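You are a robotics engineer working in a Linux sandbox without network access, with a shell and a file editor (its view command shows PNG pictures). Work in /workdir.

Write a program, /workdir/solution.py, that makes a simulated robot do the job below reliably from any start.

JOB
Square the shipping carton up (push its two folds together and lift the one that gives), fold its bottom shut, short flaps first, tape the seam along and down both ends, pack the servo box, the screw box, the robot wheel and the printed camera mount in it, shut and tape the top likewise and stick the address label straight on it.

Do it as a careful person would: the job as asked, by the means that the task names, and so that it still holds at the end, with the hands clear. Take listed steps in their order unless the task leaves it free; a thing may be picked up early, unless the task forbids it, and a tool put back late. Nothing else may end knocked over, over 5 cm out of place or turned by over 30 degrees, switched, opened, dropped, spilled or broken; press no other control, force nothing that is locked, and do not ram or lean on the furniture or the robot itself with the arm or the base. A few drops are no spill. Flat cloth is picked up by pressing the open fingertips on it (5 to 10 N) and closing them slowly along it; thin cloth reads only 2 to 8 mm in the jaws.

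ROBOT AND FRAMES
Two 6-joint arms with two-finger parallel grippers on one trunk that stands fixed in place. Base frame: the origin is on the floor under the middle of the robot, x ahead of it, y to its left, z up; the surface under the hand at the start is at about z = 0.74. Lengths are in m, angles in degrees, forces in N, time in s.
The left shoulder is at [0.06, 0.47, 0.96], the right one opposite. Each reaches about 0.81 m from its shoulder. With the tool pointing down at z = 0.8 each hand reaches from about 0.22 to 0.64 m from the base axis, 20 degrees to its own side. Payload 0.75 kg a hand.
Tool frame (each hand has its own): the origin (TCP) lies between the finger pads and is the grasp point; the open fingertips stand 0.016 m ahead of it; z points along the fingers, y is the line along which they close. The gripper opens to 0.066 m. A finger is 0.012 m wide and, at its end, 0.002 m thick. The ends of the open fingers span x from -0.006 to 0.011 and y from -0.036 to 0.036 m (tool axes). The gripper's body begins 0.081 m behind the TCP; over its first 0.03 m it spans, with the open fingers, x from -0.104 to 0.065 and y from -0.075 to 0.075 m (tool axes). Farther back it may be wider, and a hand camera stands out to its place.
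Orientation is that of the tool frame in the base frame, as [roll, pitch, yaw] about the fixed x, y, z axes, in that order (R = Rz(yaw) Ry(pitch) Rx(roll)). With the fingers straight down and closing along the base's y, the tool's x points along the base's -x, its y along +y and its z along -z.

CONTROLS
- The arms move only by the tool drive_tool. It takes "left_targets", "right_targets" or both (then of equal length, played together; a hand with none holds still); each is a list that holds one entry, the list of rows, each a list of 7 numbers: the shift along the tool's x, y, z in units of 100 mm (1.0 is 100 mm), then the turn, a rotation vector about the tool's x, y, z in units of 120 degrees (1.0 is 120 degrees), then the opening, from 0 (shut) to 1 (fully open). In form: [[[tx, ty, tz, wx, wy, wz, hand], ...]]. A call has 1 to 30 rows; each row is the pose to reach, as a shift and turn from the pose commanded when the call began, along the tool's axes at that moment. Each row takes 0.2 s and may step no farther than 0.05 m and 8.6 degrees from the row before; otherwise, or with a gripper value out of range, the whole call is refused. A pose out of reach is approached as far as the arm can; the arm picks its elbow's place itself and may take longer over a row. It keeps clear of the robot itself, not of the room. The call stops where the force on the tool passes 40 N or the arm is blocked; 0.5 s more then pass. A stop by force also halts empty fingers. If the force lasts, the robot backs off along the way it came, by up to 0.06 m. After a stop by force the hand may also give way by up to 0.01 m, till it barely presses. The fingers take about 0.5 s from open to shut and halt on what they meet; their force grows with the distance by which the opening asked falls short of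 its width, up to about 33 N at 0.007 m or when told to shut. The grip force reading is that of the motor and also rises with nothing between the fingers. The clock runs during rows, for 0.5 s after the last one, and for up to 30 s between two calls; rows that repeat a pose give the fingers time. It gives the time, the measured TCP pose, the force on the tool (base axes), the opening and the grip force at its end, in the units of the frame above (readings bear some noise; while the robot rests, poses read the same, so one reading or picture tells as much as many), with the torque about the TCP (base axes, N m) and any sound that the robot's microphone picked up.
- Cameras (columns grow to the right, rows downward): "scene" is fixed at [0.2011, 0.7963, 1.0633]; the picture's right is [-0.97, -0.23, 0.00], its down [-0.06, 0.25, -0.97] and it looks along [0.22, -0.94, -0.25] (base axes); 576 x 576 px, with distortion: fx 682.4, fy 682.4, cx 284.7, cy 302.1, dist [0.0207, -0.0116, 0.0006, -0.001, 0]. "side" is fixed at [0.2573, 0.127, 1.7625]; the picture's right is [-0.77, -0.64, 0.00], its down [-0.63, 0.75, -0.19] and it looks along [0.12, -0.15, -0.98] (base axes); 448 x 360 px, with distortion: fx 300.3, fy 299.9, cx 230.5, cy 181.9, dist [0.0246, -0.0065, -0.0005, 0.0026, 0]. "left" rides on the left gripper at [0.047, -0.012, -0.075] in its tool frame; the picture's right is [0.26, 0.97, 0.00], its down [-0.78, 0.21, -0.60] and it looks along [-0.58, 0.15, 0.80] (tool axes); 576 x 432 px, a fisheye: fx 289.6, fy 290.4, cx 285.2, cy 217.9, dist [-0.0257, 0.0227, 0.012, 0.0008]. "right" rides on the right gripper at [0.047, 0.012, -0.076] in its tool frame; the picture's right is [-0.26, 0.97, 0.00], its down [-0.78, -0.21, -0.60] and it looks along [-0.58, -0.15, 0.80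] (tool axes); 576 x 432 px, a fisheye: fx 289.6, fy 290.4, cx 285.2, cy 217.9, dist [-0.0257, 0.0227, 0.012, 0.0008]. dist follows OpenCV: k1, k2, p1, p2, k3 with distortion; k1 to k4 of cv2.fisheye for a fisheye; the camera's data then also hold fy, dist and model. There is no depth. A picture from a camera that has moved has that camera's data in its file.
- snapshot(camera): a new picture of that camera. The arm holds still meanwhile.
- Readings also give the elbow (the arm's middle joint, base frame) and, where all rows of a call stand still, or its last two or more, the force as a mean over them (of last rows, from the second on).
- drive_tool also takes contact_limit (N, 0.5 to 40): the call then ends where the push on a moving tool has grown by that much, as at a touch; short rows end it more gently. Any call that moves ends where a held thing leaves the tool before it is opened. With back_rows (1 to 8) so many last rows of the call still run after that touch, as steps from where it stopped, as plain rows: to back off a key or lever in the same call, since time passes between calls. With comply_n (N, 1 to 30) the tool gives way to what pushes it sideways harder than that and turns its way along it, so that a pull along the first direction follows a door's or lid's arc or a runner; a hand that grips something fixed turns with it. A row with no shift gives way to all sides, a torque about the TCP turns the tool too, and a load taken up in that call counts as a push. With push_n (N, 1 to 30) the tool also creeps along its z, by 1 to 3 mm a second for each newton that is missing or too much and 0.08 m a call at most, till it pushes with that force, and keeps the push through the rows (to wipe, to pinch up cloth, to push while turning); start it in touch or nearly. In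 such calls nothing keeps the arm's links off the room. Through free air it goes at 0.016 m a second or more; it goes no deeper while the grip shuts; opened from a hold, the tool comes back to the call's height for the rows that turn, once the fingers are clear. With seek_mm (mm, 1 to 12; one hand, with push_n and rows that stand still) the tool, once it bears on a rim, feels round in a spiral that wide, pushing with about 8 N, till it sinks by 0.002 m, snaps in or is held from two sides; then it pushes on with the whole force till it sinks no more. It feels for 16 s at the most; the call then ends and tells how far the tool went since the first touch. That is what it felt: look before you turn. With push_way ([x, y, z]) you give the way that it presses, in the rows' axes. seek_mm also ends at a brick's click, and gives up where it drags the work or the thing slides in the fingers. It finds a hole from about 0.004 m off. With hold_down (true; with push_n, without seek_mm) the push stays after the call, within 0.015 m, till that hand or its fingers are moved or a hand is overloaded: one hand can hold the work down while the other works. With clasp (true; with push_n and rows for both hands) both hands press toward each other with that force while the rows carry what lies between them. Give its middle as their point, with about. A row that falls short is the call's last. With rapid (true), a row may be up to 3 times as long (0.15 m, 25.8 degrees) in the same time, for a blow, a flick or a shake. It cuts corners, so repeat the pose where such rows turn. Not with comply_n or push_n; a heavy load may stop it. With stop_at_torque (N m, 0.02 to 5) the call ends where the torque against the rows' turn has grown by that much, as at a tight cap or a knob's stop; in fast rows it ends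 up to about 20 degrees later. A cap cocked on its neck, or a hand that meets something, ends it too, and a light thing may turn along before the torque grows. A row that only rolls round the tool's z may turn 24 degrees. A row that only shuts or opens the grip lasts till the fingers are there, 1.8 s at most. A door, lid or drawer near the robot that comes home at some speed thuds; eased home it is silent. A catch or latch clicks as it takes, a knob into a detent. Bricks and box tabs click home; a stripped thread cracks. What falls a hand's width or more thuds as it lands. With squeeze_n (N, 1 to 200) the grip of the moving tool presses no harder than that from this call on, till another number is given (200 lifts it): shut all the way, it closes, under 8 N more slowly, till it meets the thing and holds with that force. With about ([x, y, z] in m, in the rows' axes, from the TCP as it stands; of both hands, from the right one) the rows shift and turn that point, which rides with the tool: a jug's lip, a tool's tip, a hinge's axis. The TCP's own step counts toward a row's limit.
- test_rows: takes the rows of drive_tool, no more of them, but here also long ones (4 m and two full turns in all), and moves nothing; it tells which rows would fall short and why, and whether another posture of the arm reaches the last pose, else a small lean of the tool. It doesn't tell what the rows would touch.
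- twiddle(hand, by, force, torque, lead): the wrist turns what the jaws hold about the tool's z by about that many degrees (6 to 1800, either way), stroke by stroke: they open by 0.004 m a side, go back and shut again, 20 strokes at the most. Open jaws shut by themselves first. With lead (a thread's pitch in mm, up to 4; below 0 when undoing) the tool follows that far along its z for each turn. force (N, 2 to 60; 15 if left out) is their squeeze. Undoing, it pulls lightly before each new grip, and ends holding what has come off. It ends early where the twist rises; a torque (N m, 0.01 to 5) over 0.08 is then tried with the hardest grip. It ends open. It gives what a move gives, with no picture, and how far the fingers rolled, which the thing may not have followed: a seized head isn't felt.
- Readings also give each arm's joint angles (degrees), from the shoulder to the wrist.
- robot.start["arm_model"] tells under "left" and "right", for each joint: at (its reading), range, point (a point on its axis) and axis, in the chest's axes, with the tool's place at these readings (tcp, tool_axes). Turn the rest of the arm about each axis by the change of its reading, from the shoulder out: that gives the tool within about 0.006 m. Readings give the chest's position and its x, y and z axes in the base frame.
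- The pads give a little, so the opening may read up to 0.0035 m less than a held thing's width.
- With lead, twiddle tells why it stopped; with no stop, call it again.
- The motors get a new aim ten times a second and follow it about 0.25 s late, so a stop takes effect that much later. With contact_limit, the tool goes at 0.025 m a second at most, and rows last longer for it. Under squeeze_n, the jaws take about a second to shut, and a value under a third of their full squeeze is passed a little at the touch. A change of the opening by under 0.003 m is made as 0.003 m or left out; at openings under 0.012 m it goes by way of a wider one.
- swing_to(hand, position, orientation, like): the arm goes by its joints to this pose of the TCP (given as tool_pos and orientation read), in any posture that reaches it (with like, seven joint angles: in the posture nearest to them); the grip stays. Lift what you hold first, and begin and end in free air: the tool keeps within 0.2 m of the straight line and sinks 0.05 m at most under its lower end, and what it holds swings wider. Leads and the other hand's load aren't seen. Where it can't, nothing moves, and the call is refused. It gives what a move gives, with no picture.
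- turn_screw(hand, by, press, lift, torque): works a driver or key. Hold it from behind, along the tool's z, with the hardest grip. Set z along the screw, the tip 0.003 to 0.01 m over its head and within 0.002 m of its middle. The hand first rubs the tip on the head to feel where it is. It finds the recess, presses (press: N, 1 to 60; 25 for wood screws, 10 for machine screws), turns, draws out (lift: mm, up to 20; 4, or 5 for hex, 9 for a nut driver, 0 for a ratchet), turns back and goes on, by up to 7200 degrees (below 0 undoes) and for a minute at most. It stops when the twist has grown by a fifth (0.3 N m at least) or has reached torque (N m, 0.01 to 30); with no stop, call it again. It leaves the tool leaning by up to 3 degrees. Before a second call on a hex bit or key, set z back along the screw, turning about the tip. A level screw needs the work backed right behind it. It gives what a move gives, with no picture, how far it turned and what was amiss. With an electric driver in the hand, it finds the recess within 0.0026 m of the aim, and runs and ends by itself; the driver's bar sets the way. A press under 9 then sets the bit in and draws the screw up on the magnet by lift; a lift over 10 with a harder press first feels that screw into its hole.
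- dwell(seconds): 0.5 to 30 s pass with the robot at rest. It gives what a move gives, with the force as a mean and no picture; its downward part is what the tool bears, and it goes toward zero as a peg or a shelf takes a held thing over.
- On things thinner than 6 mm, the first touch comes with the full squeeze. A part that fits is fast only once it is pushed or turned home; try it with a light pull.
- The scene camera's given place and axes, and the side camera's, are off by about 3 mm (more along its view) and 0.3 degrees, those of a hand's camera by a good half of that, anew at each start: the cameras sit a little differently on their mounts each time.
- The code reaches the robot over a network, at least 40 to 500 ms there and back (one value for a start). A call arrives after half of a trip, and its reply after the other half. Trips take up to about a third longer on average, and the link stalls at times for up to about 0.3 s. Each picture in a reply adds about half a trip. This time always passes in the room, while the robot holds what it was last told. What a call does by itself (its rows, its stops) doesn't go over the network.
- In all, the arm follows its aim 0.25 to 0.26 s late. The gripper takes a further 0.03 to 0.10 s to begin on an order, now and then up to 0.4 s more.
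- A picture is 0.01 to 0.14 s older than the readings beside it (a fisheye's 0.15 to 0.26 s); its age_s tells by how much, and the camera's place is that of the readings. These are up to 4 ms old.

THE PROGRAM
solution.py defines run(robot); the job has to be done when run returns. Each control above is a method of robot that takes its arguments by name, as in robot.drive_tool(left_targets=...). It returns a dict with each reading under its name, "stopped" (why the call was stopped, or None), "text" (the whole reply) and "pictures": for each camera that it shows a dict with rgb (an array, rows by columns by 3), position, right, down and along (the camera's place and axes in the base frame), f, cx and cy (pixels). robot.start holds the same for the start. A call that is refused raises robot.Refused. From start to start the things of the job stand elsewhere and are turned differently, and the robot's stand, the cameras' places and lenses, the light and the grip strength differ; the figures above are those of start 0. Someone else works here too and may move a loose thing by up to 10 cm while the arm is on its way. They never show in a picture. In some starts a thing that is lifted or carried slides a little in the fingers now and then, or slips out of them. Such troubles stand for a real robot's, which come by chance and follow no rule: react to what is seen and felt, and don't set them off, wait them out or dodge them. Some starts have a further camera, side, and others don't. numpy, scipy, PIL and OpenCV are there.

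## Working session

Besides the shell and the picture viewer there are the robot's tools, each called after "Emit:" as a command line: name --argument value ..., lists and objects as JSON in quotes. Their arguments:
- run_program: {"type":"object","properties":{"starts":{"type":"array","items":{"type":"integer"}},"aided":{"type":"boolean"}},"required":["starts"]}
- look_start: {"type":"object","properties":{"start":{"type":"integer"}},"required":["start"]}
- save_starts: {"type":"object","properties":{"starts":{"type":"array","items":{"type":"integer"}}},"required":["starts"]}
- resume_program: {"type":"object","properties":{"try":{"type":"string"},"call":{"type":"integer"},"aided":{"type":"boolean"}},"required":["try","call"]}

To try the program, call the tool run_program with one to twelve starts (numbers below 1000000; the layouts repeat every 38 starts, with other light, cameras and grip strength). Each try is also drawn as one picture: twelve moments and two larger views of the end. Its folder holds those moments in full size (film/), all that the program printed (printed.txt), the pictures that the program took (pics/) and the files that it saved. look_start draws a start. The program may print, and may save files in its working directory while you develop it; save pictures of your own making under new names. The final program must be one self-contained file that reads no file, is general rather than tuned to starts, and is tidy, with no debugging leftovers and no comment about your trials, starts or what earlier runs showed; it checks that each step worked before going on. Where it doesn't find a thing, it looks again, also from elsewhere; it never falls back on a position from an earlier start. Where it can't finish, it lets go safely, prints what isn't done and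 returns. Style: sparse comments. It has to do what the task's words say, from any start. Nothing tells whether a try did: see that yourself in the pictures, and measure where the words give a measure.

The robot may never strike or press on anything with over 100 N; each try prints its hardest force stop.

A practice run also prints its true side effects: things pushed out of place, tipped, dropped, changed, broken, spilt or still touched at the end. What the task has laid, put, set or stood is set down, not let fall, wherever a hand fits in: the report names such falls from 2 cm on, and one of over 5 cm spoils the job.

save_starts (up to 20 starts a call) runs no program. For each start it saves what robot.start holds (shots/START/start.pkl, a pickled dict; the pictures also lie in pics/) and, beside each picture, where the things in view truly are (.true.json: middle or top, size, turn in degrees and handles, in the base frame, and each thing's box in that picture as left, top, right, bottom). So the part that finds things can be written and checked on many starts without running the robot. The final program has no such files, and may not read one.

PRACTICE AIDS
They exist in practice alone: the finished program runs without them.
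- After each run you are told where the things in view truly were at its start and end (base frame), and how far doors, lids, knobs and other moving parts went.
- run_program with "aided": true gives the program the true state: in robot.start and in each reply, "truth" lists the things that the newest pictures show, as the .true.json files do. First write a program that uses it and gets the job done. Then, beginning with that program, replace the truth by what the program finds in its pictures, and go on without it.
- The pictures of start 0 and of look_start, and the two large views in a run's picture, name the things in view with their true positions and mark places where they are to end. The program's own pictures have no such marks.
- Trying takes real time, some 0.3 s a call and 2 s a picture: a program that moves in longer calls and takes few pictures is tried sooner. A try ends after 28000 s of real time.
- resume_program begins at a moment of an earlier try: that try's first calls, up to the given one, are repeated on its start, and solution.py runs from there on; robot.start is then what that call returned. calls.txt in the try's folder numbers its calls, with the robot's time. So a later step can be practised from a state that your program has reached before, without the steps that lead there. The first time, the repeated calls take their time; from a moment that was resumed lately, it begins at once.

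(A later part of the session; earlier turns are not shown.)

Emit:
run_program --starts '[0,1,2,3]' --aided true

```text
start 0: the program crashed; ended at 3 s after 2 calls; force stops 0; side effects: none; picture: runs/044_start0/film.png
truly, at the start (base frame, m): shipping carton middle [0.427, -0.12, 0.742], turned -117.0 degrees; servo box middle [0.292, 0.128, 0.754], turned -13.0 degrees; shipping carton inside top [0.387, -0.1, 0.818], turned -117.0 degrees; screw box middle [0.409, 0.29, 0.756], turned 156.0 degrees; robot wheel middle [0.391, 0.151, 0.751], turned 16.0 degrees; printed camera mount middle [0.401, 0.064, 0.757], turned 89.0 degrees; address label middle [0.565, 0.12, 0.815], turned -64.0 degrees; shipping carton back bottom flap middle [0.28, -0.214, 0.751], turned to 0.0 degrees (shut 90.0, open 0.0); shipping carton front bottom flap middle [0.347, -0.08, 0.742], turned to 0.0 degrees (shut 90.0, open 0.0); shipping carton left bottom flap middle [0.364, -0.055, 0.748], turned to 0.0 degrees (shut 90.0, open 0.0); shipping carton back wall middle [0.359, -0.254, 0.751], turned to 178.0 degrees (shut 90.0, open 0.0); shipping carton right bottom flap middle [0.27, -0.242, 0.744], turned to -0.0 degrees (shut 90.0, open 0.0); shipping carton left wall middle [0.44, -0.093, 0.748], turned to 2.0 degrees (shut 90.0, open 0.0); shipping carton back top flap middle [0.439, -0.294, 0.751], turned to 0.0 degrees (shut 90.0, open 0.0); shipping carton front top flap middle [0.506, -0.16, 0.742], turned to 0.0 degrees (shut 90.0, open 0.0); shipping carton left top flap middle [0.516, -0.131, 0.748], turned to 0.0 degrees (shut 90.0, open 0.0)
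truly, at the end (base frame, m): shipping carton middle [0.427, -0.12, 0.742], turned -117.0 degrees; servo box middle [0.292, 0.128, 0.754], turned -13.0 degrees; shipping carton inside top [0.387, -0.1, 0.818], turned -117.0 degrees; screw box middle [0.409, 0.29, 0.756], turned 156.0 degrees; robot wheel middle [0.391, 0.151, 0.751], turned 16.0 degrees; printed camera mount middle [0.401, 0.064, 0.757], turned 89.0 degrees; address label middle [0.565, 0.12, 0.815], turned -64.0 degrees; red tape gun middle [0.445, -0.453, 0.769], turned 12.0 degrees; shipping carton left bottom flap middle [0.364, -0.055, 0.748], turned to 0.0 degrees (shut 90.0, open 0.0); shipping carton front bottom flap middle [0.347, -0.08, 0.742], turned to 0.0 degrees (shut 90.0, open 0.0); shipping carton right top flap middle [0.422, -0.319, 0.744], turned to -0.0 degrees (shut 90.0, open 0.0); shipping carton right wall middle [0.346, -0.281, 0.744], turned to 2.0 degrees (shut 90.0, open 0.0); shipping carton left wall middle [0.44, -0.093, 0.748], turned to 2.0 degrees (shut 90.0, open 0.0); label feeder middle [0.588, 0.132, 0.777], turned -64.0 degrees; shipping carton back top flap middle [0.439, -0.294, 0.751], turned to 0.0 degrees (shut 90.0, open 0.0); shipping carton back wall middle [0.359, -0.254, 0.751], turned to 178.0 degrees (shut 90.0, open 0.0)
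truly, parts that move: shipping carton back bottom flap turns from 90 (shut) to 0 (open) degrees: 0 at the start, 0 to 0 on the way, 0 at the end; shipping carton front bottom flap turns from 90 (shut) to 0 (open) degrees: 0 at the start, 0 to 0 on the way, 0 at the end; shipping carton left bottom flap turns from 90 (shut) to 0 (open) degrees: 0 at the start, 0 to 0 on the way, 0 at the end; shipping carton back wall turns from 90 (shut) to 0 (open) degrees: 178 at the start, 178 to 178 on the way, 178 at the end; shipping carton right bottom flap turns from 90 (shut) to 0 (open) degrees: -0 at the start, -0 to -0 on the way, -0 at the end; shipping carton left wall turns from 90 (shut) to 0 (open) degrees: 2 at the start, 2 to 2 on the way, 2 at the end; shipping carton back top flap turns from 90 (shut) to 0 (open) degrees: 0 at the start, 0 to 0 on the way, 0 at the end; shipping carton front top flap turns from 90 (shut) to 0 (open) degrees: 0 at the start, 0 to 0 on the way, 0 at the end
[-1  0 -9] [ 0  1 -3] | Traceback (most recent call last):
  File "<frozen runpy>", line 203, in _run_module_as_main
  File "<frozen runpy>", line 88, in _run_code
  File "solution.py", line 472, in run
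    bot.look(a)
    ~~~~~~~~^^^
  File "solution.py", line 423, in look
    pic = self.take(self.api.snapshot(camera=arm.name))['pictures'][arm.name]
          ~~~~~~~~~^^^^^^^^^^^^^^^^^^^^^^^^^^^^^^^^^^^^
  File "solution.py", line 437, in _keep
    r = _take(self, reply)
  File "solution.py", line 344, in take
    arm.read(reply)
    ~~~~~~~~^^^^^^^
  File "solution.py", line 292, in read
    R = Rot.from_euler('xyz', reply[self.name + '_orientation'], degrees=True).as_matrix()
                              ~~~~~^^^^^^^^^^^^^^^^^^^^^^^^^^^^
KeyError: 'left_orientation'

start 1: the program crashed; ended at 3 s after 2 calls; force stops 0; side effects: none; picture: runs/044_start1/film.png
truly, at the start (base frame, m): shipping carton middle [0.392, -0.043, 0.742], turned -77.0 degrees; servo box middle [0.318, 0.176, 0.754], turned -115.0 degrees; shipping carton inside top [0.349, -0.053, 0.818], turned -77.0 degrees; screw box middle [0.414, 0.184, 0.756], turned -37.0 degrees; robot wheel middle [0.418, 0.288, 0.751], turned 68.0 degrees; printed camera mount middle [0.33, 0.297, 0.757], turned 37.0 degrees; address label middle [0.592, 0.253, 0.815], turned -87.0 degrees; shipping carton left bottom flap middle [0.303, -0.032, 0.748], turned to 0.0 degrees (shut 90.0, open 0.0); shipping carton front bottom flap middle [0.305, -0.062, 0.742], turned to 0.0 degrees (shut 90.0, open 0.0); shipping carton left wall middle [0.385, -0.013, 0.748], turned to 2.0 degrees (shut 90.0, open 0.0); shipping carton back bottom flap middle [0.339, -0.208, 0.751], turned to 0.0 degrees (shut 90.0, open 0.0); shipping carton back wall middle [0.425, -0.189, 0.751], turned to 178.0 degrees (shut 90.0, open 0.0); shipping carton right bottom flap middle [0.349, -0.237,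 0.744], turned to -0.0 degrees (shut 90.0, open 0.0); shipping carton left top flap middle [0.468, 0.005, 0.748], turned to 0.0 degrees (shut 90.0, open 0.0); shipping carton front top flap middle [0.479, -0.023, 0.742], turned to 0.0 degrees (shut 90.0, open 0.0); shipping carton back top flap middle [0.512, -0.169, 0.751], turned to 0.0 degrees (shut 90.0, open 0.0)
truly, at the end (base frame, m): shipping carton middle [0.392, -0.043, 0.742], turned -77.0 degrees; servo box middle [0.318, 0.176, 0.754], turned -115.0 degrees; shipping carton inside top [0.349, -0.053, 0.818], turned -77.0 degrees; screw box middle [0.414, 0.184, 0.756], turned -37.0 degrees; robot wheel middle [0.418, 0.288, 0.751], turned 68.0 degrees; printed camera mount middle [0.33, 0.297, 0.757], turned 37.0 degrees; address label middle [0.592, 0.253, 0.815], turned -87.0 degrees; shipping carton left wall middle [0.385, -0.013, 0.748], turned to 2.0 degrees (shut 90.0, open 0.0); shipping carton left bottom flap middle [0.303, -0.032, 0.748], turned to 0.0 degrees (shut 90.0, open 0.0); shipping carton left top flap middle [0.468, 0.005, 0.748], turned to 0.0 degrees (shut 90.0, open 0.0); shipping carton front bottom flap middle [0.305, -0.062, 0.742], turned to 0.0 degrees (shut 90.0, open 0.0); shipping carton front top flap middle [0.479, -0.023, 0.742], turned to 0.0 degrees (shut 90.0, open 0.0); red tape gun middle [0.498, -0.405, 0.769], turned -5.0 degrees; shipping carton right bottom flap middle [0.349, -0.237, 0.744], turned to -0.0 degrees (shut 90.0, open 0.0); shipping carton back bottom flap middle [0.339, -0.208, 0.751], turned to 0.0 degrees (shut 90.0, open 0.0); label feeder middle [0.618, 0.255, 0.777], turned -87.0 degrees
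truly, parts that move: shipping carton left bottom flap turns from 90 (shut) to 0 (open) degrees: 0 at the start, 0 to 0 on the way, 0 at the end; shipping carton front bottom flap turns from 90 (shut) to 0 (open) degrees: 0 at the start, 0 to 0 on the way, 0 at the end; shipping carton left wall turns from 90 (shut) to 0 (open) degrees: 2 at the start, 2 to 2 on the way, 2 at the end; shipping carton back bottom flap turns from 90 (shut) to 0 (open) degrees: 0 at the start, 0 to 0 on the way, 0 at the end; shipping carton back wall turns from 90 (shut) to 0 (open) degrees: 178 at the start, 178 to 178 on the way, 178 at the end; shipping carton right bottom flap turns from 90 (shut) to 0 (open) degrees: -0 at the start, -0 to -0 on the way, -0 at the end; shipping carton left top flap turns from 90 (shut) to 0 (open) degrees: 0 at the start, 0 to 0 on the way, 0 at the end; shipping carton front top flap turns from 90 (shut) to 0 (open) degrees: 0 at the start, 0 to 0 on the way, 0 at the end
[-1  1 -6] [ 0 -1 -4] | Traceback (most recent call last):
  File "<frozen runpy>", line 203, in _run_module_as_main
  File "<frozen runpy>", line 88, in _run_code
  File "solution.py", line 472, in run
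    bot.look(a)
    ~~~~~~~~^^^
  File "solution.py", line 423, in look
    pic = self.take(self.api.snapshot(camera=arm.name))['pictures'][arm.name]
          ~~~~~~~~~^^^^^^^^^^^^^^^^^^^^^^^^^^^^^^^^^^^^
  File "solution.py", line 437, in _keep
    r = _take(self, reply)
  File "solution.py", line 344, in take
    arm.read(reply)
    ~~~~~~~~^^^^^^^
  File "solution.py", line 292, in read
    R = Rot.from_euler('xyz', reply[self.name + '_orientation'], degrees=True).as_matrix()
                              ~~~~~^^^^^^^^^^^^^^^^^^^^^^^^^^^^
KeyError: 'left_orientation'

start 2: the program crashed; ended at 3 s after 2 calls; force stops 0; side effects: none; picture: runs/044_start2/film.png
truly, at the start (base frame, m): shipping carton middle [0.465, -0.222, 0.742], turned -112.0 degrees; servo box middle [0.324, 0.038, 0.754], turned -155.0 degrees; shipping carton inside top [0.424, -0.205, 0.818], turned -112.0 degrees; screw box middle [0.334, 0.222, 0.756], turned 131.0 degrees; robot wheel middle [0.425, 0.042, 0.751], turned 156.0 degrees; printed camera mount middle [0.423, 0.128, 0.757], turned 142.0 degrees; address label middle [0.527, 0.044, 0.815], turned -96.0 degrees; shipping carton left bottom flap middle [0.398, -0.162, 0.748], turned to 0.0 degrees (shut 90.0, open 0.0); shipping carton front bottom flap middle [0.383, -0.188, 0.742], turned to 0.0 degrees (shut 90.0, open 0.0); label feeder middle [0.553, 0.041, 0.777], turned -96.0 degrees; shipping carton left wall middle [0.476, -0.194, 0.748], turned to 2.0 degrees (shut 90.0, open 0.0); shipping carton back bottom flap middle [0.327, -0.327, 0.751], turned to 0.0 degrees (shut 90.0, open 0.0); shipping carton back wall middle [0.409, -0.361, 0.751], turned to 178.0 degrees (shut 90.0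, open 0.0); shipping carton right bottom flap middle [0.319, -0.357, 0.744], turned to -0.0 degrees (shut 90.0, open 0.0); shipping carton left top flap middle [0.555, -0.225, 0.748], turned to 0.0 degrees (shut 90.0, open 0.0); shipping carton front top flap middle [0.548, -0.255, 0.742], turned to 0.0 degrees (shut 90.0, open 0.0)
truly, at the end (base frame, m): shipping carton middle [0.465, -0.222, 0.742], turned -112.0 degrees; servo box middle [0.324, 0.038, 0.754], turned -155.0 degrees; shipping carton inside top [0.424, -0.205, 0.818], turned -112.0 degrees; screw box middle [0.334, 0.222, 0.756], turned 131.0 degrees; robot wheel middle [0.425, 0.042, 0.751], turned 156.0 degrees; printed camera mount middle [0.423, 0.128, 0.757], turned 142.0 degrees; address label middle [0.527, 0.044, 0.815], turned -96.0 degrees; shipping carton right bottom flap middle [0.319, -0.357, 0.744], turned to -0.0 degrees (shut 90.0, open 0.0); shipping carton back wall middle [0.409, -0.361, 0.751], turned to 178.0 degrees (shut 90.0, open 0.0); shipping carton back bottom flap middle [0.327, -0.327, 0.751], turned to 0.0 degrees (shut 90.0, open 0.0); label feeder middle [0.553, 0.041, 0.777], turned -96.0 degrees; shipping carton back top flap middle [0.491, -0.394, 0.751], turned to 0.0 degrees (shut 90.0, open 0.0); red tape gun middle [0.507, -0.539, 0.769], turned 19.0 degrees; shipping carton left bottom flap middle [0.398, -0.162, 0.748], turned to 0.0 degrees (shut 90.0, open 0.0); shipping carton front bottom flap middle [0.383, -0.188, 0.742], turned to 0.0 degrees (shut 90.0, open 0.0); shipping carton left wall middle [0.476, -0.194, 0.748], turned to 2.0 degrees (shut 90.0, open 0.0)
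truly, parts that move: shipping carton left bottom flap turns from 90 (shut) to 0 (open) degrees: 0 at the start, 0 to 0 on the way, 0 at the end; shipping carton front bottom flap turns from 90 (shut) to 0 (open) degrees: 0 at the start, 0 to 0 on the way, 0 at the end; shipping carton left wall turns from 90 (shut) to 0 (open) degrees: 2 at the start, 2 to 2 on the way, 2 at the end; shipping carton back bottom flap turns from 90 (shut) to 0 (open) degrees: 0 at the start, 0 to 0 on the way, 0 at the end; shipping carton back wall turns from 90 (shut) to 0 (open) degrees: 178 at the start, 178 to 178 on the way, 178 at the end; shipping carton right bottom flap turns from 90 (shut) to 0 (open) degrees: -0 at the start, -0 to -0 on the way, -0 at the end; shipping carton left top flap turns from 90 (shut) to 0 (open) degrees: 0 at the start, 0 to 0 on the way, 0 at the end; shipping carton front top flap turns from 90 (shut) to 0 (open) degrees: 0 at the start, 0 to 0 on the way, 0 at the end
[ 1  0 -9] [ 0  0 -3] | Traceback (most recent call last):
  File "<frozen runpy>", line 203, in _run_module_as_main
  File "<frozen runpy>", line 88, in _run_code
  File "solution.py", line 472, in run
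    bot.look(a)
    ~~~~~~~~^^^
  File "solution.py", line 423, in look
    pic = self.take(self.api.snapshot(camera=arm.name))['pictures'][arm.name]
          ~~~~~~~~~^^^^^^^^^^^^^^^^^^^^^^^^^^^^^^^^^^^^
  File "solution.py", line 437, in _keep
    r = _take(self, reply)
  File "solution.py", line 344, in take
    arm.read(reply)
    ~~~~~~~~^^^^^^^
  File "solution.py", line 292, in read
    R = Rot.from_euler('xyz', reply[self.name + '_orientation'], degrees=True).as_matrix()
                              ~~~~~^^^^^^^^^^^^^^^^^^^^^^^^^^^^
KeyError: 'left_orientation'

start 3: the program crashed; ended at 3 s after 2 calls; force stops 0; side effects: none; picture: runs/044_start3/film.png
truly, at the start (base frame, m): servo box middle [0.302, 0.055, 0.754], turned -160.0 degrees; shipping carton inside top [0.415, -0.084, 0.818], turned -109.0 degrees; screw box middle [0.322, 0.291, 0.756], turned -98.0 degrees; robot wheel middle [0.372, 0.178, 0.751], turned -68.0 degrees; printed camera mount middle [0.438, 0.083, 0.757], turned 93.0 degrees; address label middle [0.496, 0.291, 0.815], turned -86.0 degrees; shipping carton front bottom flap middle [0.373, -0.069, 0.742], turned to 0.0 degrees (shut 90.0, open 0.0); shipping carton left bottom flap middle [0.387, -0.042, 0.748], turned to 0.0 degrees (shut 90.0, open 0.0); shipping carton back bottom flap middle [0.324, -0.211, 0.751], turned to 0.0 degrees (shut 90.0, open 0.0); shipping carton right bottom flap middle [0.318, -0.24, 0.744], turned to -0.0 degrees (shut 90.0, open 0.0); shipping carton left wall middle [0.467, -0.07, 0.748], turned to 2.0 degrees (shut 90.0, open 0.0); shipping carton back wall middle [0.408, -0.24, 0.751], turned to 178.0 degrees (shut 90.0, open 0.0); shipping carton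 right wall middle [0.398, -0.268, 0.744], turned to 2.0 degrees (shut 90.0, open 0.0); shipping carton left top flap middle [0.547, -0.098, 0.748], turned to 0.0 degrees (shut 90.0, open 0.0); shipping carton front top flap middle [0.541, -0.128, 0.742], turned to 0.0 degrees (shut 90.0, open 0.0); shipping carton back top flap middle [0.492, -0.269, 0.751], turned to -0.0 degrees (shut 90.0, open 0.0)
truly, at the end (base frame, m): servo box middle [0.302, 0.055, 0.754], turned -160.0 degrees; shipping carton inside top [0.415, -0.084, 0.818], turned -109.0 degrees; screw box middle [0.322, 0.291, 0.756], turned -98.0 degrees; robot wheel middle [0.372, 0.178, 0.751], turned -68.0 degrees; printed camera mount middle [0.438, 0.083, 0.757], turned 93.0 degrees; address label middle [0.496, 0.291, 0.815], turned -86.0 degrees; shipping carton left bottom flap middle [0.387, -0.042, 0.748], turned to 0.0 degrees (shut 90.0, open 0.0); red tape gun middle [0.457, -0.438, 0.769], turned -4.0 degrees; shipping carton front bottom flap middle [0.373, -0.069, 0.742], turned to 0.0 degrees (shut 90.0, open 0.0); shipping carton left wall middle [0.467, -0.07, 0.748], turned to 2.0 degrees (shut 90.0, open 0.0); label feeder middle [0.522, 0.293, 0.777], turned -86.0 degrees; shipping carton right wall middle [0.398, -0.268, 0.744], turned to 2.0 degrees (shut 90.0, open 0.0); shipping carton right bottom flap middle [0.318, -0.24, 0.744], turned to -0.0 degrees (shut 90.0, open 0.0); shipping carton back wall middle [0.408, -0.24, 0.751], turned to 178.0 degrees (shut 90.0, open 0.0); shipping carton back bottom flap middle [0.324, -0.211, 0.751], turned to 0.0 degrees (shut 90.0, open 0.0); shipping carton back top flap middle [0.492, -0.269, 0.751], turned to -0.0 degrees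 (shut 90.0, open 0.0)
truly, parts that move: shipping carton front bottom flap turns from 90 (shut) to 0 (open) degrees: 0 at the start, 0 to 0 on the way, 0 at the end; shipping carton left bottom flap turns from 90 (shut) to 0 (open) degrees: 0 at the start, 0 to 0 on the way, 0 at the end; shipping carton back bottom flap turns from 90 (shut) to 0 (open) degrees: 0 at the start, 0 to 0 on the way, 0 at the end; shipping carton right bottom flap turns from 90 (shut) to 0 (open) degrees: -0 at the start, -0 to -0 on the way, -0 at the end; shipping carton left wall turns from 90 (shut) to 0 (open) degrees: 2 at the start, 2 to 2 on the way, 2 at the end; shipping carton back wall turns from 90 (shut) to 0 (open) degrees: 178 at the start, 178 to 178 on the way, 178 at the end; shipping carton right wall turns from 90 (shut) to 0 (open) degrees: 2 at the start, 2 to 2 on the way, 2 at the end; shipping carton left top flap turns from 90 (shut) to 0 (open) degrees: 0 at the start, 0 to 0 on the way, 0 at the end
[ 0  1 -8] [ 0  1 -3] | Traceback (most recent call last):
  File "<frozen runpy>", line 203, in _run_module_as_main
  File "<frozen runpy>", line 88, in _run_code
  File "solution.py", line 472, in run
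    bot.look(a)
    ~~~~~~~~^^^
  File "solution.py", line 423, in look
    pic = self.take(self.api.snapshot(camera=arm.name))['pictures'][arm.name]
          ~~~~~~~~~^^^^^^^^^^^^^^^^^^^^^^^^^^^^^^^^^^^^
  File "solution.py", line 437, in _keep
    r = _take(self, reply)
  File "solution.py", line 344, in take
    arm.read(reply)
    ~~~~~~~~^^^^^^^
  File "solution.py", line 292, in read
    R = Rot.from_euler('xyz', reply[self.name + '_orientation'], degrees=True).as_matrix()
                              ~~~~~^^^^^^^^^^^^^^^^^^^^^^^^^^^^
KeyError: 'left_orientation'
```

```bash
cd /workdir; cat old/src1/bot.py; cat runs/044_start1/calls.txt; cat runs/044_start1/pics/*left.json | head -50
```

```text
class Failed(Exception):
    pass


def between(a, b, t):
    """Pose (p, R, opening) part of the way from a to b."""
    step = Rot.from_matrix(a[1].T @ b[1]).as_rotvec()
    return a[0] + (b[0] - a[0]) * t, a[1] @ Rot.from_rotvec(step * t).as_matrix(), a[2] + (b[2] - a[2]) * t


class Arms:
    """Keeps the commanded poses and turns base-frame waypoints into rows."""

    def __init__(self, robot):
        self.robot = robot
        self.last = dict(robot.start)
        self.cmd = {h: self.pose(h) + (min(1.0, self.gap(h) / 0.066),) for h in SIDE}

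    def take(self, reply):
        self.last.update({k: v for k, v in reply.items() if k != 'pictures'})
        return reply

    def pose(self, hand):
        R = Rot.from_euler('xyz', self.last[hand + '_orientation'], degrees=True).as_matrix()
        return np.array(self.last[hand + '_tool_pos'], float), R

    def gap(self, hand):
        return self.last[hand + '_finger_gap']

    def joints(self, hand):
        return np.delete(np.array(self.last[hand + '_joint angles'], float), 2)

    def force(self, hand):
        return np.array(self.last[hand + '_ft_force'], float)

    def full(self, hand, way):
        out, now = [], self.cmd[hand]
        for w in way:
            w = tuple(w) + (None,) * (3 - len(w))
            now = tuple(old if new is None else new for old, new in zip(now, w))
            out.append(now)
        return out

    def move(self, step=0.04, spin=8.0, **kw):
        ways = {h: self.full(h, kw.pop(h)) for h in SIDE if h in kw}
        rows = {h: [] for h in ways}
        prev = {h: self.cmd[h] for h in ways}
        for k in range(max(len(w) for w in ways.values())):
            goal = {h: w[min(k, len(w) - 1)] for h, w in ways.items()}
            n = max(max(np.linalg.norm(goal[h][0] - prev[h][0]) / step,
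                        angle_between(goal[h][1], prev[h][1]) / spin) for h in ways)
            n = max(1, math.ceil(n - 1e-6))
            for h in ways:
                rows[h] += [between(prev[h], goal[h], (i + 1) / n) for i in range(n)]
            prev = goal
        total = len(next(iter(rows.values())))
        calls = math.ceil(total / 30)
        size = math.ceil(total / calls)
        for i in range(0, total, size):
            reply = self.drive({h: r[i:i + size] for h, r in rows.items()}, **kw)
            if reply['stopped']:
                break
        return reply

    def drive(self, rows, **kw):
        args = {}
        for h, poses in rows.items():
            p0, R0, _ = self.cmd[h]
            args[h + '_targets'] = [[
                [*map(float, R0.T @ (p - p0) * 10),
                 *map(float, np.degrees(Rot.from_matrix(R0.T @ R).as_rotvec()) / 120), float(np.clip(g, 0, 1))]
                for p, R, g in poses]]
        reply = self.take(self.robot.drive_tool(**args, **kw))
        for h, poses in rows.items():
            self.cmd[h] = poses[-1]
            if reply['stopped'] or h + ' hand out of reach' in reply['text']:
                self.cmd[h] = self.pose(h) + (poses[-1][2],)
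        return reply

    def swing(self, hand, p, R, like=None):
        args = dict(hand=hand, position=[float(v) for v in p],
                    orientation=[float(v) for v in Rot.from_matrix(R).as_euler('xyz', degrees=True)])
        if like is not None:
            args['like'] = [float(v) for v in np.insert(like, 2, 0)]
        reply = self.take(self.robot.swing_to(**args))
        self.cmd[hand] = (np.array(p, float), R, self.cmd[hand][2])
        return reply

    def grip(self, hand, opening, **kw):
        return self.move(**{hand: [(None, None, opening)] * 2}, **kw)

    def look(self, camera):
        return self.take(self.robot.snapshot(camera=camera))['pictures'][camera]
1 2.7 s drive_tool
2 2.9 s snapshot
{"position": [0.3399, 0.2851, 1.104], "right": [-0.2528, 0.9675, 0.0112], "down": [0.7845, 0.1982, 0.5877], "along": [0.5664, 0.1573, -0.809], "f": 289.6, "cx": 285.2, "cy": 217.9, "fy": 290.4, "dist": [-0.0257, 0.0227, 0.012, 0.0008], "model": "fisheye", "age_s": 0.223}{"position": [0.2978, 0.1055, 1.1138], "right": [0.1796, 0.9837, 0.0139], "down": [0.8258, -0.1584, 0.5413], "along": [0.5346, -0.0858, -0.8407], "f": 289.6, "cx": 285.2, "cy": 217.9, "fy": 290.4, "dist": [-0.0257, 0.0227, 0.012, 0.0008], "model": "fisheye", "age_s": 0.219}
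```

```bash
cd /workdir; cat exp/util.py; for e in 11 13 14 15 17; do echo "#### e$e"; cat exp/e$e.py; done
```

```text
def goto(A, h, p, R, quiet=True):
    sols = [q for q in inverse(h, p, R) if margin(q) > 0]
    if not sols:
        print('no ik', p, inverse(h, p, R)); return False
    q = min(sols, key=lambda q: np.abs(q - A.joints(h)).sum())
    try:
        r = A.swing(h, p, R, q)
        if not quiet or extra(r): show(A, 'swing', r, [h])
    except A.robot.Refused as e:
        print('refused', e); return False
    return True


def settle(A, n=1, **goals):
    for _ in range(n):
        r = A.move(**{h: [(A.cmd[h][0] + p - A.pose(h)[0], R @ A.pose(h)[1].T @ A.cmd[h][1])] for h, (p, R) in goals.items()})
    return r


def slant(d, elev):
    return unit(d) * math.cos(math.radians(elev)) - Z * math.sin(math.radians(elev))


def touch_down(A, h, p, R, top=0.02, stepz=0.003, maxd=0.03):
    """lower till the tool stops following; returns commanded z offset at touch"""
    A.move(**{h: [(p + top * Z, R)]})
    z = A.pose(h)[0][2]
    d = top
    while d > top - maxd - 0.01:
        d -= stepz
        A.move(**{h: [(p + d * Z, R)]})
        lag = A.cmd[h][0][2] - A.pose(h)[0][2]
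        if lag < -0.001:
            break
    return A.pose(h)[0][2]


ROLLER = vec(0.141, -0.05, 0)


def gunR(d, phi):
    a = -(d * math.cos(math.radians(phi)) + Z * math.sin(math.radians(phi))); c = np.cross(Z, d)
    return np.column_stack([a, np.cross(c, a), c])


def gun_state(A, Tp, TR, tag=''):
    g = truth(A).get('red tape gun')
    p, R = A.pose('right')
    G = R @ TR.T; o = p - G @ Tp
    lag = (A.cmd['right'][0] + A.cmd['right'][1] @ TR.T @ (ROLLER - Tp)) - (o + G @ ROLLER)
    s = '%s t=%.0f roller %s lag %s F %s gap %.4f' % (tag, A.last['time_s'], (o + G @ ROLLER).round(3), (lag * 1000).round(0), A.force('right'), A.gap('right'))
    if g:
        s += ' true-est centre %s handle %s' % (((np.array(g['centre']) - o) * 1000).round(0), ((np.array(g['handles'][0]) - o - G @ vec(-0.094, -0.018, 0)) * 1000).round(0))
    print(s, [e for e in extra(A.last) if 'stops so far' not in e])


def gun_in_tool(A):
    g = truth(A).get('red tape gun')
    if not g:
        return None
    p, R = A.pose('right')
    c = R.T @ (np.array(g['centre']) - p); h = R.T @ (np.array(g['handles'][0]) - p)
    ang = math.degrees(math.atan2(c[0] - h[0], c[2] - h[2]))
    roll = math.degrees(math.asin((c[1] - h[1]) / np.linalg.norm(c - h))) - 10.85
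    return 'h %s pitch %.1f roll %.1f' % ((h * 1000).round(0), ang, roll)


def cam_in_tool(h):
    s = SIDE[h]
    return vec(0.047, -0.012 * s, -0.075), Rot.from_matrix(np.column_stack([[0.26 * s, 0.97, 0], [-0.78, 0.21 * s, -0.6], [-0.58, 0.15 * s, 0.8]])).as_matrix()


def aim(h, eye, target, up=Z, above=12):
    """tool pose with the camera at eye and target `above` degrees over the picture's middle"""
    o, C = cam_in_tool(h)
    along = unit(target - eye)
    W = frame(along, y=-up)
    W = turn(W[:, 0], -above) @ W
    R = W @ C.T
    return eye - R @ o, R


def st(A, tag, r=None):
    p, R = A.pose('right')
    ro = p + R @ vec(0, -0.032, 0.226)
    c = truth(A).get('shipping carton')
    print(tag, 't=%.0f' % A.last['time_s'], 'ro', ro.round(3), 'lag', ((A.cmd['right'][0] - p) * 1000).round(0), 'F', A.force('right').round(0), 'dR %.1f' % angle_between(R, A.cmd['right'][1]), gun_in_tool(A), c and c['centre'], [e for e in extra(A.last) if 'stops so far' not in e] or '')


RO = vec(0, -0.032, 0.226)


def inline(u, phi):
    """tool axes for the in-line gun: travel u, handle phi over the travel direction"""
    z = -(u * math.cos(math.radians(phi)) + Z * math.sin(math.radians(phi)))
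    return frame(z, x=np.cross(u, Z))


def world_pitch(A, u):
    g = truth(A).get('red tape gun')
    d = unit(np.array(g['centre']) - np.array(g['handles'][0]))
    return math.degrees(math.asin(d @ np.cross(Z, u)))


def tube(A):
    T = truth(A)
    c = T['shipping carton']
    u = heading(c['yaw']); p = np.array(c['centre']); p[2] = 0.743
    th = T['left wall']['now'] if 'left wall' in T else 180 - T['back wall']['now']
    return p, u, th


def corner(p, u, th, out=0.003):
    t = math.radians(th)
    return p + (0.105 + 0.15 * math.cos(t) + out) * u + (0.15 * math.sin(t) + out) * Z


PIV = {'left bottom flap': (-0.105, -0.05, 0), 'right bottom flap': (0.105, -0.05, 0), 'front bottom flap': (0, -0.05, -0.0765), 'back bottom flap': (0, -0.05, 0.0765),
       'left top flap': (-0.105, 0.05, 0), 'right top flap': (0.105, 0.05, 0), 'front top flap': (0, 0.05, -0.0765), 'back top flap': (0, 0.05, 0.0765)}


def box_pose(A, cams=()):
    """centre and axes (left->right, bottom->top, front->back)"""
    T = truth(A, cams)
    L = [np.array(PIV[k], float) for k in PIV if k in T]; P = [np.array(T[k]['pivot']) for k in PIV if k in T]
    if 'shipping carton' in T:
        L.append(vec(0, 0, -0.0765)); P.append(np.array(T['shipping carton']['centre']))
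    for k, l in (('left wall', (-0.1065, 0, 0)), ('right wall', (0.1065, 0, 0)), ('back wall', (0, 0, 0.0765))):
        if k in T:
            L.append(vec(*l)); P.append(np.array(T[k]['centre']))
    L = np.array(L); P = np.array(P)
    R = Rot.align_vectors(P - P.mean(0), L - L.mean(0))[0].as_matrix()
    return P.mean(0) - R @ L.mean(0), R


def box_state(A, tag='', cams=()):
    c, R = box_pose(A, cams)
    T = truth(A)
    print(tag, 't=%.0f box' % A.last['time_s'], c.round(3), 'u %.1f/%.1f' % (bearing(R[:, 0]), math.degrees(math.asin(R[2, 0]))), 'up %.1f' % math.degrees(math.atan2(R[2, 1], R[2, 2])),
          ' '.join('%s=%.0f' % (''.join(w[0] for w in k.split()), t['now']) for k, t in sorted(T.items()) if 'now' in t and abs(t['now']) > 1.5))
    return c, R


def brief(A, r=None, hands=('left', 'right')):
    print('    ', ' '.join('%s lag %s F %s' % (h[0], ((A.cmd[h][0] - A.pose(h)[0]) * 1000).round(0), A.force(h).round(0)) for h in hands), [e for e in extra(r or A.last) if 'stops so far' not in e] or '')


def clasp_pose(h, c, u, az, e, out=0.0):
    """hand on the end wall of a box whose grip centre is c; az: lean direction from up towards the far side"""
    w = np.cross(Z, u)
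    n = Z * math.cos(math.radians(az)) + w * math.sin(math.radians(az))
    d = u * SIDE[h]
    R = frame(d * math.cos(math.radians(e)) - n * math.sin(math.radians(e)), x=-n)
    return c - d * (0.108 + out) - R @ vec(-0.006, 0, 0.016), R


def posture(h, poses):
    best = (-1e9, None)
    for q0 in inverse(h, *poses[0][:2]):
        q, m = q0, margin(q0)
        for pose in poses[1:]:
            q = follow(h, q, *pose[:2])
            if q is None:
                m = -999; break
            m = min(m, margin(q))
        if m > best[0]:
            best = (m, q0)
    return best


def swing_for(A, h, poses):
    m, q = posture(h, poses)
    print('swing', h, 'margin %.0f' % m, None if q is None else q.round(0))
    try:
        A.swing(h, *poses[0][:2], q)
    except A.robot.Refused as e:
        print('refused', e); raise


def tube_axes(u, tip):
    """box axes (left->right, bottom->top, front->back) tipped from lying (0) to bottom-up (90)"""
    return turn(u, -tip) @ np.column_stack([u, np.cross(Z, u), Z])


def stand_pose(c_xy, u, tip, e0, lift=0.0):
    R = tube_axes(u, tip)
    t = math.radians(tip)
    c = vec(c_xy[0], c_xy[1], 0.74 + 0.078 * math.cos(t) + 0.125 * math.sin(t) + lift)
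    G = frame(slant(Y, e0), x=-Z)
    return c + R @ vec(0.1065, -0.113, 0.0), R @ G


def tip_pose(tip, d, elev, flip=False):
    R = frame(slant(d, elev), x=(Z if flip else -Z) - unit(d) * (1e-3 if not flip else -1e-3))
    return tip - R[:, 2] * 0.016, R


def both_state(A, tag):
    T = truth(A); c, R = box_pose(A)
    print(tag, 't=%.0f box' % A.last['time_s'], c.round(3), 'u %.1f' % bearing(R[:, 0]), 'tilt %.1f' % math.degrees(math.acos(min(1, abs(R[2, 1])))),
          ' '.join('%s=%.0f' % (''.join(w[0] for w in k.split()), t['now']) for k, t in sorted(T.items()) if 'now' in t and abs(t['now']) > 1.5 and k not in ('back wall', 'right wall')),
          '|', ' '.join('%s %s' % (h[0], ((A.cmd[h][0] - A.pose(h)[0]) * 1000).round(0)) for h in SIDE), [e for e in extra(A.last) if 'stops so far' not in e] or '')
    return c, R


def track(A, off, gain=0.8, step=0.015, cap=0.045, **goals):
    r = A.move(**{h: [(g[0] + off[h],) + tuple(g[1:])] for h, g in goals.items()}, step=step)
    for h, g in goals.items():
        off[h] = off[h] + gain * (g[0] - A.pose(h)[0])
        n = np.linalg.norm(off[h])
        if n > cap: off[h] *= cap / n
    return r


def give(h, p, F):
    """how far the command must lead for a force F at p"""
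    r = (p - shoulder(h)) * vec(1, 1, 0)
    t = np.cross(Z, r)
    return t * (t @ F) / 88 + unit(r) * (unit(r) @ F) / 1500 + Z * F[2] / 1000


def pick_gun(A):
    goto(A, 'right', vec(0.45, -0.42, 0.98), DOWN)
    T = truth(A, ['right'])
    g = np.array(T['red tape gun']['centre']); G = turn(Z, T['red tape gun']['yaw'])
    TR = frame(slant(X, 75), x=-X); Tp = vec(-0.085, -0.018, 0.0)
    p, R = g + G @ Tp, G @ TR
    A.move(right=[(p + 0.07 * Z, R, 0.7)])
    A.move(right=[(p + 0.003 * Z, R)], step=0.02)
    A.grip('right', 0)
    a = G[:, 0]
    A.move(right=[(p + 0.23 * ((1 - math.cos(math.radians(th))) * a * 0.5 + math.sin(math.radians(th)) * Z) + 0.01 * Z, R) for th in (15, 30, 45, 60, 75)], step=0.02)
    p1 = A.cmd['right'][0] + 0.05 * Z
    A.move(right=[(p1, R), (p1, G @ DOWN)])
    for sq in (20, 12, 8):
        A.grip('right', 0, squeeze_n=sq); A.take(A.robot.dwell(seconds=1))
    A.grip('right', 0, squeeze_n=200); print(gun_in_tool(A), A.last['right_gripper_force'])


def gun_true(A):
    g = truth(A).get('red tape gun')
    c, h = np.array(g['centre']), np.array(g['handles'][0])
    G0 = A.pose('right')[1] @ np.column_stack([Z, Y, -X])
    def res(r):
        G = Rot.from_rotvec(r).as_matrix() @ G0
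        return np.r_[(c + G @ vec(-0.094, -0.018, 0) - h) / 0.0005, wrap(bearing(G[:, 0]) - g['yaw'], 180) * math.hypot(*G[:2, 0]) / 0.4,
                     (math.degrees(math.acos(abs(G[2, 2]))) - g['tilt']) / 0.4, r / 0.15]
    s = min((least_squares(res, r0) for r0 in (vec(0, 0, 0), 0.1 * G0[:, 0], -0.1 * G0[:, 0])), key=lambda s: s.cost)
    G = Rot.from_rotvec(s.x).as_matrix() @ G0
    return c + G @ ROLLER, G


def gun_axes(u, phi):
    return inline(u, phi) @ np.column_stack([Z, Y, -X])


def gun_report(A, tag, top, u):
    ro, G = gun_true(A); B = np.column_stack([u, np.cross(Z, u), Z]); g = B.T @ G
    T = truth(A)
    print(tag, 't=%.0f ro' % A.last['time_s'], ((ro - top) @ B * 1000).round(0), 'phi %.0f lean %.1f skew %.1f' % (math.degrees(math.atan2(-g[2, 0], -g[0, 0])), math.degrees(math.asin(g[2, 2])), math.degrees(math.asin(g[0, 2]))),
          'lag', ((A.cmd['right'][0] - A.pose('right')[0]) @ B * 1000).round(0), 'F', (A.force('right') @ B).round(0), T['shipping carton']['centre'],
          ' '.join('%s=%.0f' % (''.join(w[0] for w in k.split()), t['now']) for k, t in sorted(T.items()) if 'now' in t and abs(t['now']) > 1.5 and 'wall' not in k), [e for e in extra(A.last) if 'stops so far' not in e] or '')


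def gun_servo(A, goal, Gd, step=0.02):
    ro, G = gun_true(A)
    D = Gd @ G.T
    p, R, _ = A.cmd['right']
    return A.move(right=[(goal + D @ (p - ro), D @ R)], step=step)
#### e11


def run(robot):
    A = Arms(robot)
    resume_cmd(A, '017_start1')
    p, u, th = tube(A); w = np.cross(Z, u)
    B = p + 0.105 * u
    pl, RL = A.pose('left'); pr, RR = A.pose('right')
    cl = A.cmd['left'][0].copy(); cr = A.cmd['right'][0].copy()
    print('rel L', (pl + RL[:, 2] * 0.016 - p) @ np.column_stack([u, w, Z]), 'rel R', (pr + RR[:, 2] * 0.016 - p) @ np.column_stack([u, w, Z]))
    for phi in (5, 10, 18, 26, 34, 42, 50):
        f = math.radians(phi)
        d = 0.21 * (1 - math.cos(f)) * u + 0.21 * math.sin(f) * Z
        r = A.move(left=[(cl + d + 0.006 * u + 0.008 * Z, RL)], right=[(cr - 0.003 * Z, A.cmd['right'][1])], step=0.01)
        show(A, 'phi %d' % phi, r)
        carton_state(A)
        if phi in (18, 50): A.look('scene')
    A.take(robot.dwell(seconds=8)); carton_state(A)
    for phi in (40, 30, 20, 10, 0):
        f = math.radians(phi)
        d = 0.21 * (1 - math.cos(f)) * u + 0.21 * math.sin(f) * Z
        r = A.move(left=[(cl + d - 0.003 * u + 0.008 * Z, RL)], step=0.01)
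        print(phi, end=''); carton_state(A)
    A.move(right=[(cr + 0.05 * u + 0.03 * Z,)], left=[(cl - 0.03 * u + 0.04 * Z,)], step=0.01); carton_state(A)
    A.look('scene')
#### e13


def run(robot):
    A = Arms(robot)
    resume_cmd(A, '023_start1')
    c, R = box_state(A, 'start', ['side'])
    a0 = bearing(R[:, 0]); a1 = -80; c1 = vec(0.38, -0.15)
    A.move(left=[(A.cmd['left'][0] + vec(0, 0.05, 0.2), None, 1)], right=[(A.cmd['right'][0] + vec(0, -0.03, 0.05), None, 0.7)])
    path = [stand_pose(c[:2] * (1 - t) + c1 * t, heading(a0 * (1 - t) + a1 * t), 90 * t, 30) for t in np.linspace(0, 1, 10)]
    p, Rg = path[0]
    w = np.cross(Z, heading(a0))
    pre = p - 0.05 * Rg[:, 2]
    A.move(right=[(A.cmd['right'][0] + vec(-0.05, -0.05, 0.05),)])
    swing_for(A, 'right', [(pre + 0.08 * Z + 0.06 * heading(a0), Rg)] + path)
    A.move(right=[(pre, Rg)]); brief(A); settle(A, right=(pre, Rg)); brief(A)
    off = A.cmd['right'][0] - pre
    A.move(right=[(p + off, Rg)], step=0.02); brief(A); A.look('right')
    A.grip('right', 0); print('gap', A.gap('right')); box_state(A, 'pinched'); A.look('scene')
    for i in range(1, len(path)):
        A.move(right=[(path[i][0] + 0.008 * Z, path[i][1])], step=0.02); brief(A, None, ['right']); box_state(A, 'k%d' % i)
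        if i == 5: A.look('scene')
    A.grip('right', 0.6); box_state(A, 'open')
    A.move(right=[(A.cmd['right'][0] - 0.05 * path[-1][1][:, 2],)]); box_state(A, 'free', ['scene', 'side'])
#### e14


def run(robot):
    A = Arms(robot)
    resume_cmd(A, '026_start1')
    c, R = box_state(A, 'start', ['side'])
    u = heading(bearing(R[:, 0])); w = np.cross(Z, u)
    top = vec(c[0], c[1], 0.74 + 0.176)
    def short(h, off, hh, el=50):
        d = u * SIDE[h]
        return tip_pose(top - d * (0.105 - off) + (hh + 0.008) * Z, d, el)
    way = [(-0.035, 0.05), (0.0, 0.05), (0.025, 0.043), (0.043, 0.022), (0.047, 0.0), (0.043, -0.025), (0.04, -0.035)]
    A.move(left=[(None, None, 0.5)], right=[(A.cmd['right'][0] + 0.03 * Z, None, 0.5)])
    for h in SIDE:
        swing_for(A, h, [short(h, -0.06, 0.11)] + [short(h, *k) for k in way])
    for k in way:
        A.move(**{h: [short(h, *k)] for h in SIDE}, step=0.015); both_state(A, str(k))
    A.look('scene')
    A.take(robot.dwell(seconds=5)); both_state(A, 'held')
    A.move(**{h: [short(h, 0.03, 0.03), short(h, -0.02, 0.11)] for h in SIDE}, step=0.02); both_state(A, 'free')
    c, R = box_pose(A, ['side']); top = vec(c[0], c[1], 0.74 + 0.176); u = heading(bearing(R[:, 0])); w = np.cross(Z, u)
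    def long(h, off, hh, el=50):
        d = u * SIDE[h]; s = w * SIDE[h]
        return tip_pose(top - d * 0.018 - s * (0.075 - off) + (hh + 0.008) * Z, d, el) + (0,)
    way = [(-0.045, 0.10), (-0.045, 0.05), (-0.01, 0.05), (0.02, 0.043), (0.04, 0.022), (0.047, 0.0), (0.047, -0.015), (0.047, -0.03)]
    for k in way:
        A.move(**{h: [long(h, *k)] for h in SIDE}, step=0.015); both_state(A, str(k))
    A.look('scene')
    A.take(robot.dwell(seconds=6)); both_state(A, 'held')
    A.move(**{h: [long(h, 0.03, 0.04), long(h, 0.0, 0.11)] for h in SIDE}, step=0.02); both_state(A, 'free')
    A.look('scene'); A.look('side')
#### e15


def run(robot):
    A = Arms(robot)
    resume_cmd(A, '027_start1')
    A.move(left=[(A.cmd['left'][0] + vec(-0.03, 0.15, 0.03),)])
    for sgn, gaps in ((1, (0.045, 0.03, 0.02, 0.012)), (-1, (0.045, 0.03, 0.02))):
        c, R = box_pose(A, ['side']); top = vec(c[0], c[1], 0.74 + 0.176); u = heading(bearing(R[:, 0])); w = np.cross(Z, u)
        Rg = frame(-Z, x=-w)
        p = top + sgn * u * (0.105 - 0.008)
        if sgn > 0:
            swing_for(A, 'right', [(p + 0.12 * Z, Rg), (p, Rg)])
        A.move(right=[(p + 0.12 * Z, Rg, 1)])
        A.move(right=[(p + (0.016 - 0.022 + 0.004) * Z, Rg)], step=0.02); both_state(A, 'down')
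        for g in gaps:
            A.move(right=[(A.cmd['right'][0] * vec(0, 0, 1) + (top + sgn * u * (0.108 - g / 2)) * vec(1, 1, 0), None, g / 0.066)] * 2); both_state(A, 'gap %.3f %.4f grip %.0f' % (g, A.gap('right'), A.last['right_gripper_force']))
        A.look('scene')
        A.take(robot.dwell(seconds=4)); both_state(A, 'held')
        A.move(right=[(p + A.cmd['right'][0] * vec(0, 0, 1) - p * vec(0, 0, 1), None, 1)] * 2)
        A.move(right=[(p + 0.12 * Z,)], step=0.02); both_state(A, 'free')
    A.look('scene'); A.look('right')
#### e17


def run(robot):
    A = Arms(robot)
    resume_cmd(A, '031_start1')
    c, R = box_pose(A, ['side']); u = heading(bearing(R[:, 0])); w = np.cross(Z, u); top = vec(c[0], c[1], 0.74 + 0.18)
    def long(h, off, hh):
        d = u * SIDE[h]; s = w * SIDE[h]
        return tip_pose(top + d * 0.0 - s * (0.078 - off + 0.035) + hh * Z, d, 45 if h == 'left' else 55) + (1,)
    swing_for(A, 'right', [long('right', -0.03, 0.12), long('right', -0.03, 0.05), long('right', 0.05, 0)])
    off = {h: 0.012 * Z for h in SIDE}
    for k in ((-0.03, 0.10), (-0.03, 0.05), (-0.02, 0.05)):
        track(A, off, step=0.04 if k[1] > 0.06 else 0.02, **{h: long(h, *k) for h in SIDE})
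    ff = {h: 0 * Z for h in SIDE}
    for a, r0, tau in ((5, 0.052, 0.15), (18, 0.052, 0.22), (30, 0.05, 0.33), (42, 0.048, 0.42), (55, 0.045, 0.44), (68, 0.042, 0.35), (82, 0.04, 0.4), (92, 0.04, 0.5)):
        t = math.radians(a)
        goals = {h: long(h, r0 * math.sin(t), r0 * math.cos(t)) for h in SIDE}
        for h in SIDE:
            new = give(h, goals[h][0], tau / r0 * (w * SIDE[h] * math.cos(t) - Z * math.sin(t)))
            off[h] = off[h] + new - ff[h]; ff[h] = new
        track(A, off, gain=0.5, cap=0.06, **goals); both_state(A, 'a %d' % a)
        print('      err', [((A.pose(h)[0] - goals[h][0]) @ np.column_stack([u, w, Z]) * 1000).round(0) for h in SIDE])
    A.look('scene')
    A.take(robot.dwell(seconds=8)); both_state(A, 'held')
    for k in ((0.04, 0.03), (0.025, 0.06), (0.0, 0.10)):
        A.move(step=0.02, **{h: [(long(h, *k)[0] + 0.015 * Z,)] for h in SIDE}); both_state(A, 'free')
    A.move(left=[(A.cmd['left'][0] - 0.1 * u + 0.02 * Z,)], right=[(A.cmd['right'][0] + 0.12 * u + 0.02 * Z,)])
    A.look('scene')
    pick_gun(A)
    c, R = box_pose(A, ['side']); u = heading(bearing(R[:, 0])); w = np.cross(Z, u); top = vec(c[0], c[1], 0.74 + 0.18)
    off = {'left': 0.012 * Z}
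    for hh in (0.08, 0.06, 0.04, 0.02, 0.005, -0.002, -0.002):
        goal = tip_pose(top - 0.075 * u + hh * Z, u, 45) + (1,)
        track(A, off, gain=0.7, left=goal); both_state(A, 'straddle %.3f' % hh)
    A.look('scene'); A.look('left')
```

```bash
cd /workdir; for e in 18 19; do echo "#### e$e"; cat exp/e$e.py; done; ls runs | tr '\n' ' '
```

```text
#### e18


def run(robot):
    A = Arms(robot)
    resume_cmd(A, '033_start1')
    c, R = box_pose(A, ['side']); u = heading(bearing(R[:, 0])); w = np.cross(Z, u); top = vec(c[0], c[1], 0.919)
    def at(s, hh, phi=55):
        R = inline(u, phi)
        return (top + s * u + (hh + 0.012) * Z - R @ RO, R)
    A.move(right=[(A.cmd['right'][0] + 0.08 * Z,)])
    A.move(right=[at(0.1, 0.08), at(0.0, 0.06)], step=0.03); A.look('left'); gun_report(A, 'over', top, u)
    for hh in (0.04, 0.03, 0.025):
        gun_servo(A, top + hh * Z, gun_axes(u, 55)); gun_report(A, 'servo', top, u)
    A.look('left')
    for k in range(5):
        ro, G = gun_true(A)
        A.move(right=[(A.cmd['right'][0] - 0.01 * Z - w * ((ro - top) @ w) + 0.004 * u,)], step=0.01); gun_report(A, 'down', top, u)
    A.look('left'); A.look('scene')
    for s in range(3):
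        A.move(right=[(A.cmd['right'][0] + 0.03 * u,)], step=0.01); gun_report(A, 'on', top, u)
    A.look('left'); A.look('scene')
#### e19


def run(robot):
    A = Arms(robot)
    resume_cmd(A, '041_start1')
    c, R = box_pose(A, ['side']); u = heading(bearing(R[:, 0])); w = np.cross(Z, u); top = vec(c[0], c[1], 0.919)
    def rep(tag):
        ro, G = gun_true(A); B = np.column_stack([u, w, Z]); g = B.T @ G
        print(tag, ((ro - top) @ B * 1000).round(0), 'phi %.0f' % math.degrees(math.atan2(-g[2, 0], -g[0, 0])), 'lag %.0f F %.0f' % ((A.cmd['right'][0] - A.pose('right')[0]) @ u * 1000, A.force('right') @ u), [e for e in extra(A.last) if 'stops so far' not in e] or '')
        return 'snap' in A.last['text']
    def to(s, hh, phi, off=0, step=0.01):
        gun_servo(A, top + s * u + hh * Z + off * w, gun_axes(u, phi), step); return rep('to')
    def by(ds, dw, dz):
        A.move(right=[(A.cmd['right'][0] + ds * u + dw * w + dz * Z,)], step=0.01); return rep('by')
    for hh, phi in ((-0.04, 44), (-0.04, 52), (-0.04, 62), (-0.08, 44), (-0.08, 50)):
        to(0.14, hh, phi); to(0.132, hh, phi)
        if any(by(-0.007, 0, 0.002) for k in range(4)):
            break
        by(0.02, 0, 0)
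    to(0.17, -0.04, 54)
    A.look('scene')
003_start1 005_start1 006_start1 007_start1 008_start1 009_start1 010_start1 011_start1 012_start1 013_start1 014_start1 015_start1 016_start1 017_start1 018_start1 019_start1 020_start1 021_start1 022_start1 023_start1 024_start1 025_start1 026_start1 027_start1 028_start1 029_start1 030_start1 031_start1 032_start1 033_start1 034_start1 035_start1 036_start1 037_start1 038_start1 039_start1 040_start1 041_start1 042_start1 043_start1 043_start12 043_start21 043_start6 044_start0 044_start1 044_start2 044_start3 
```

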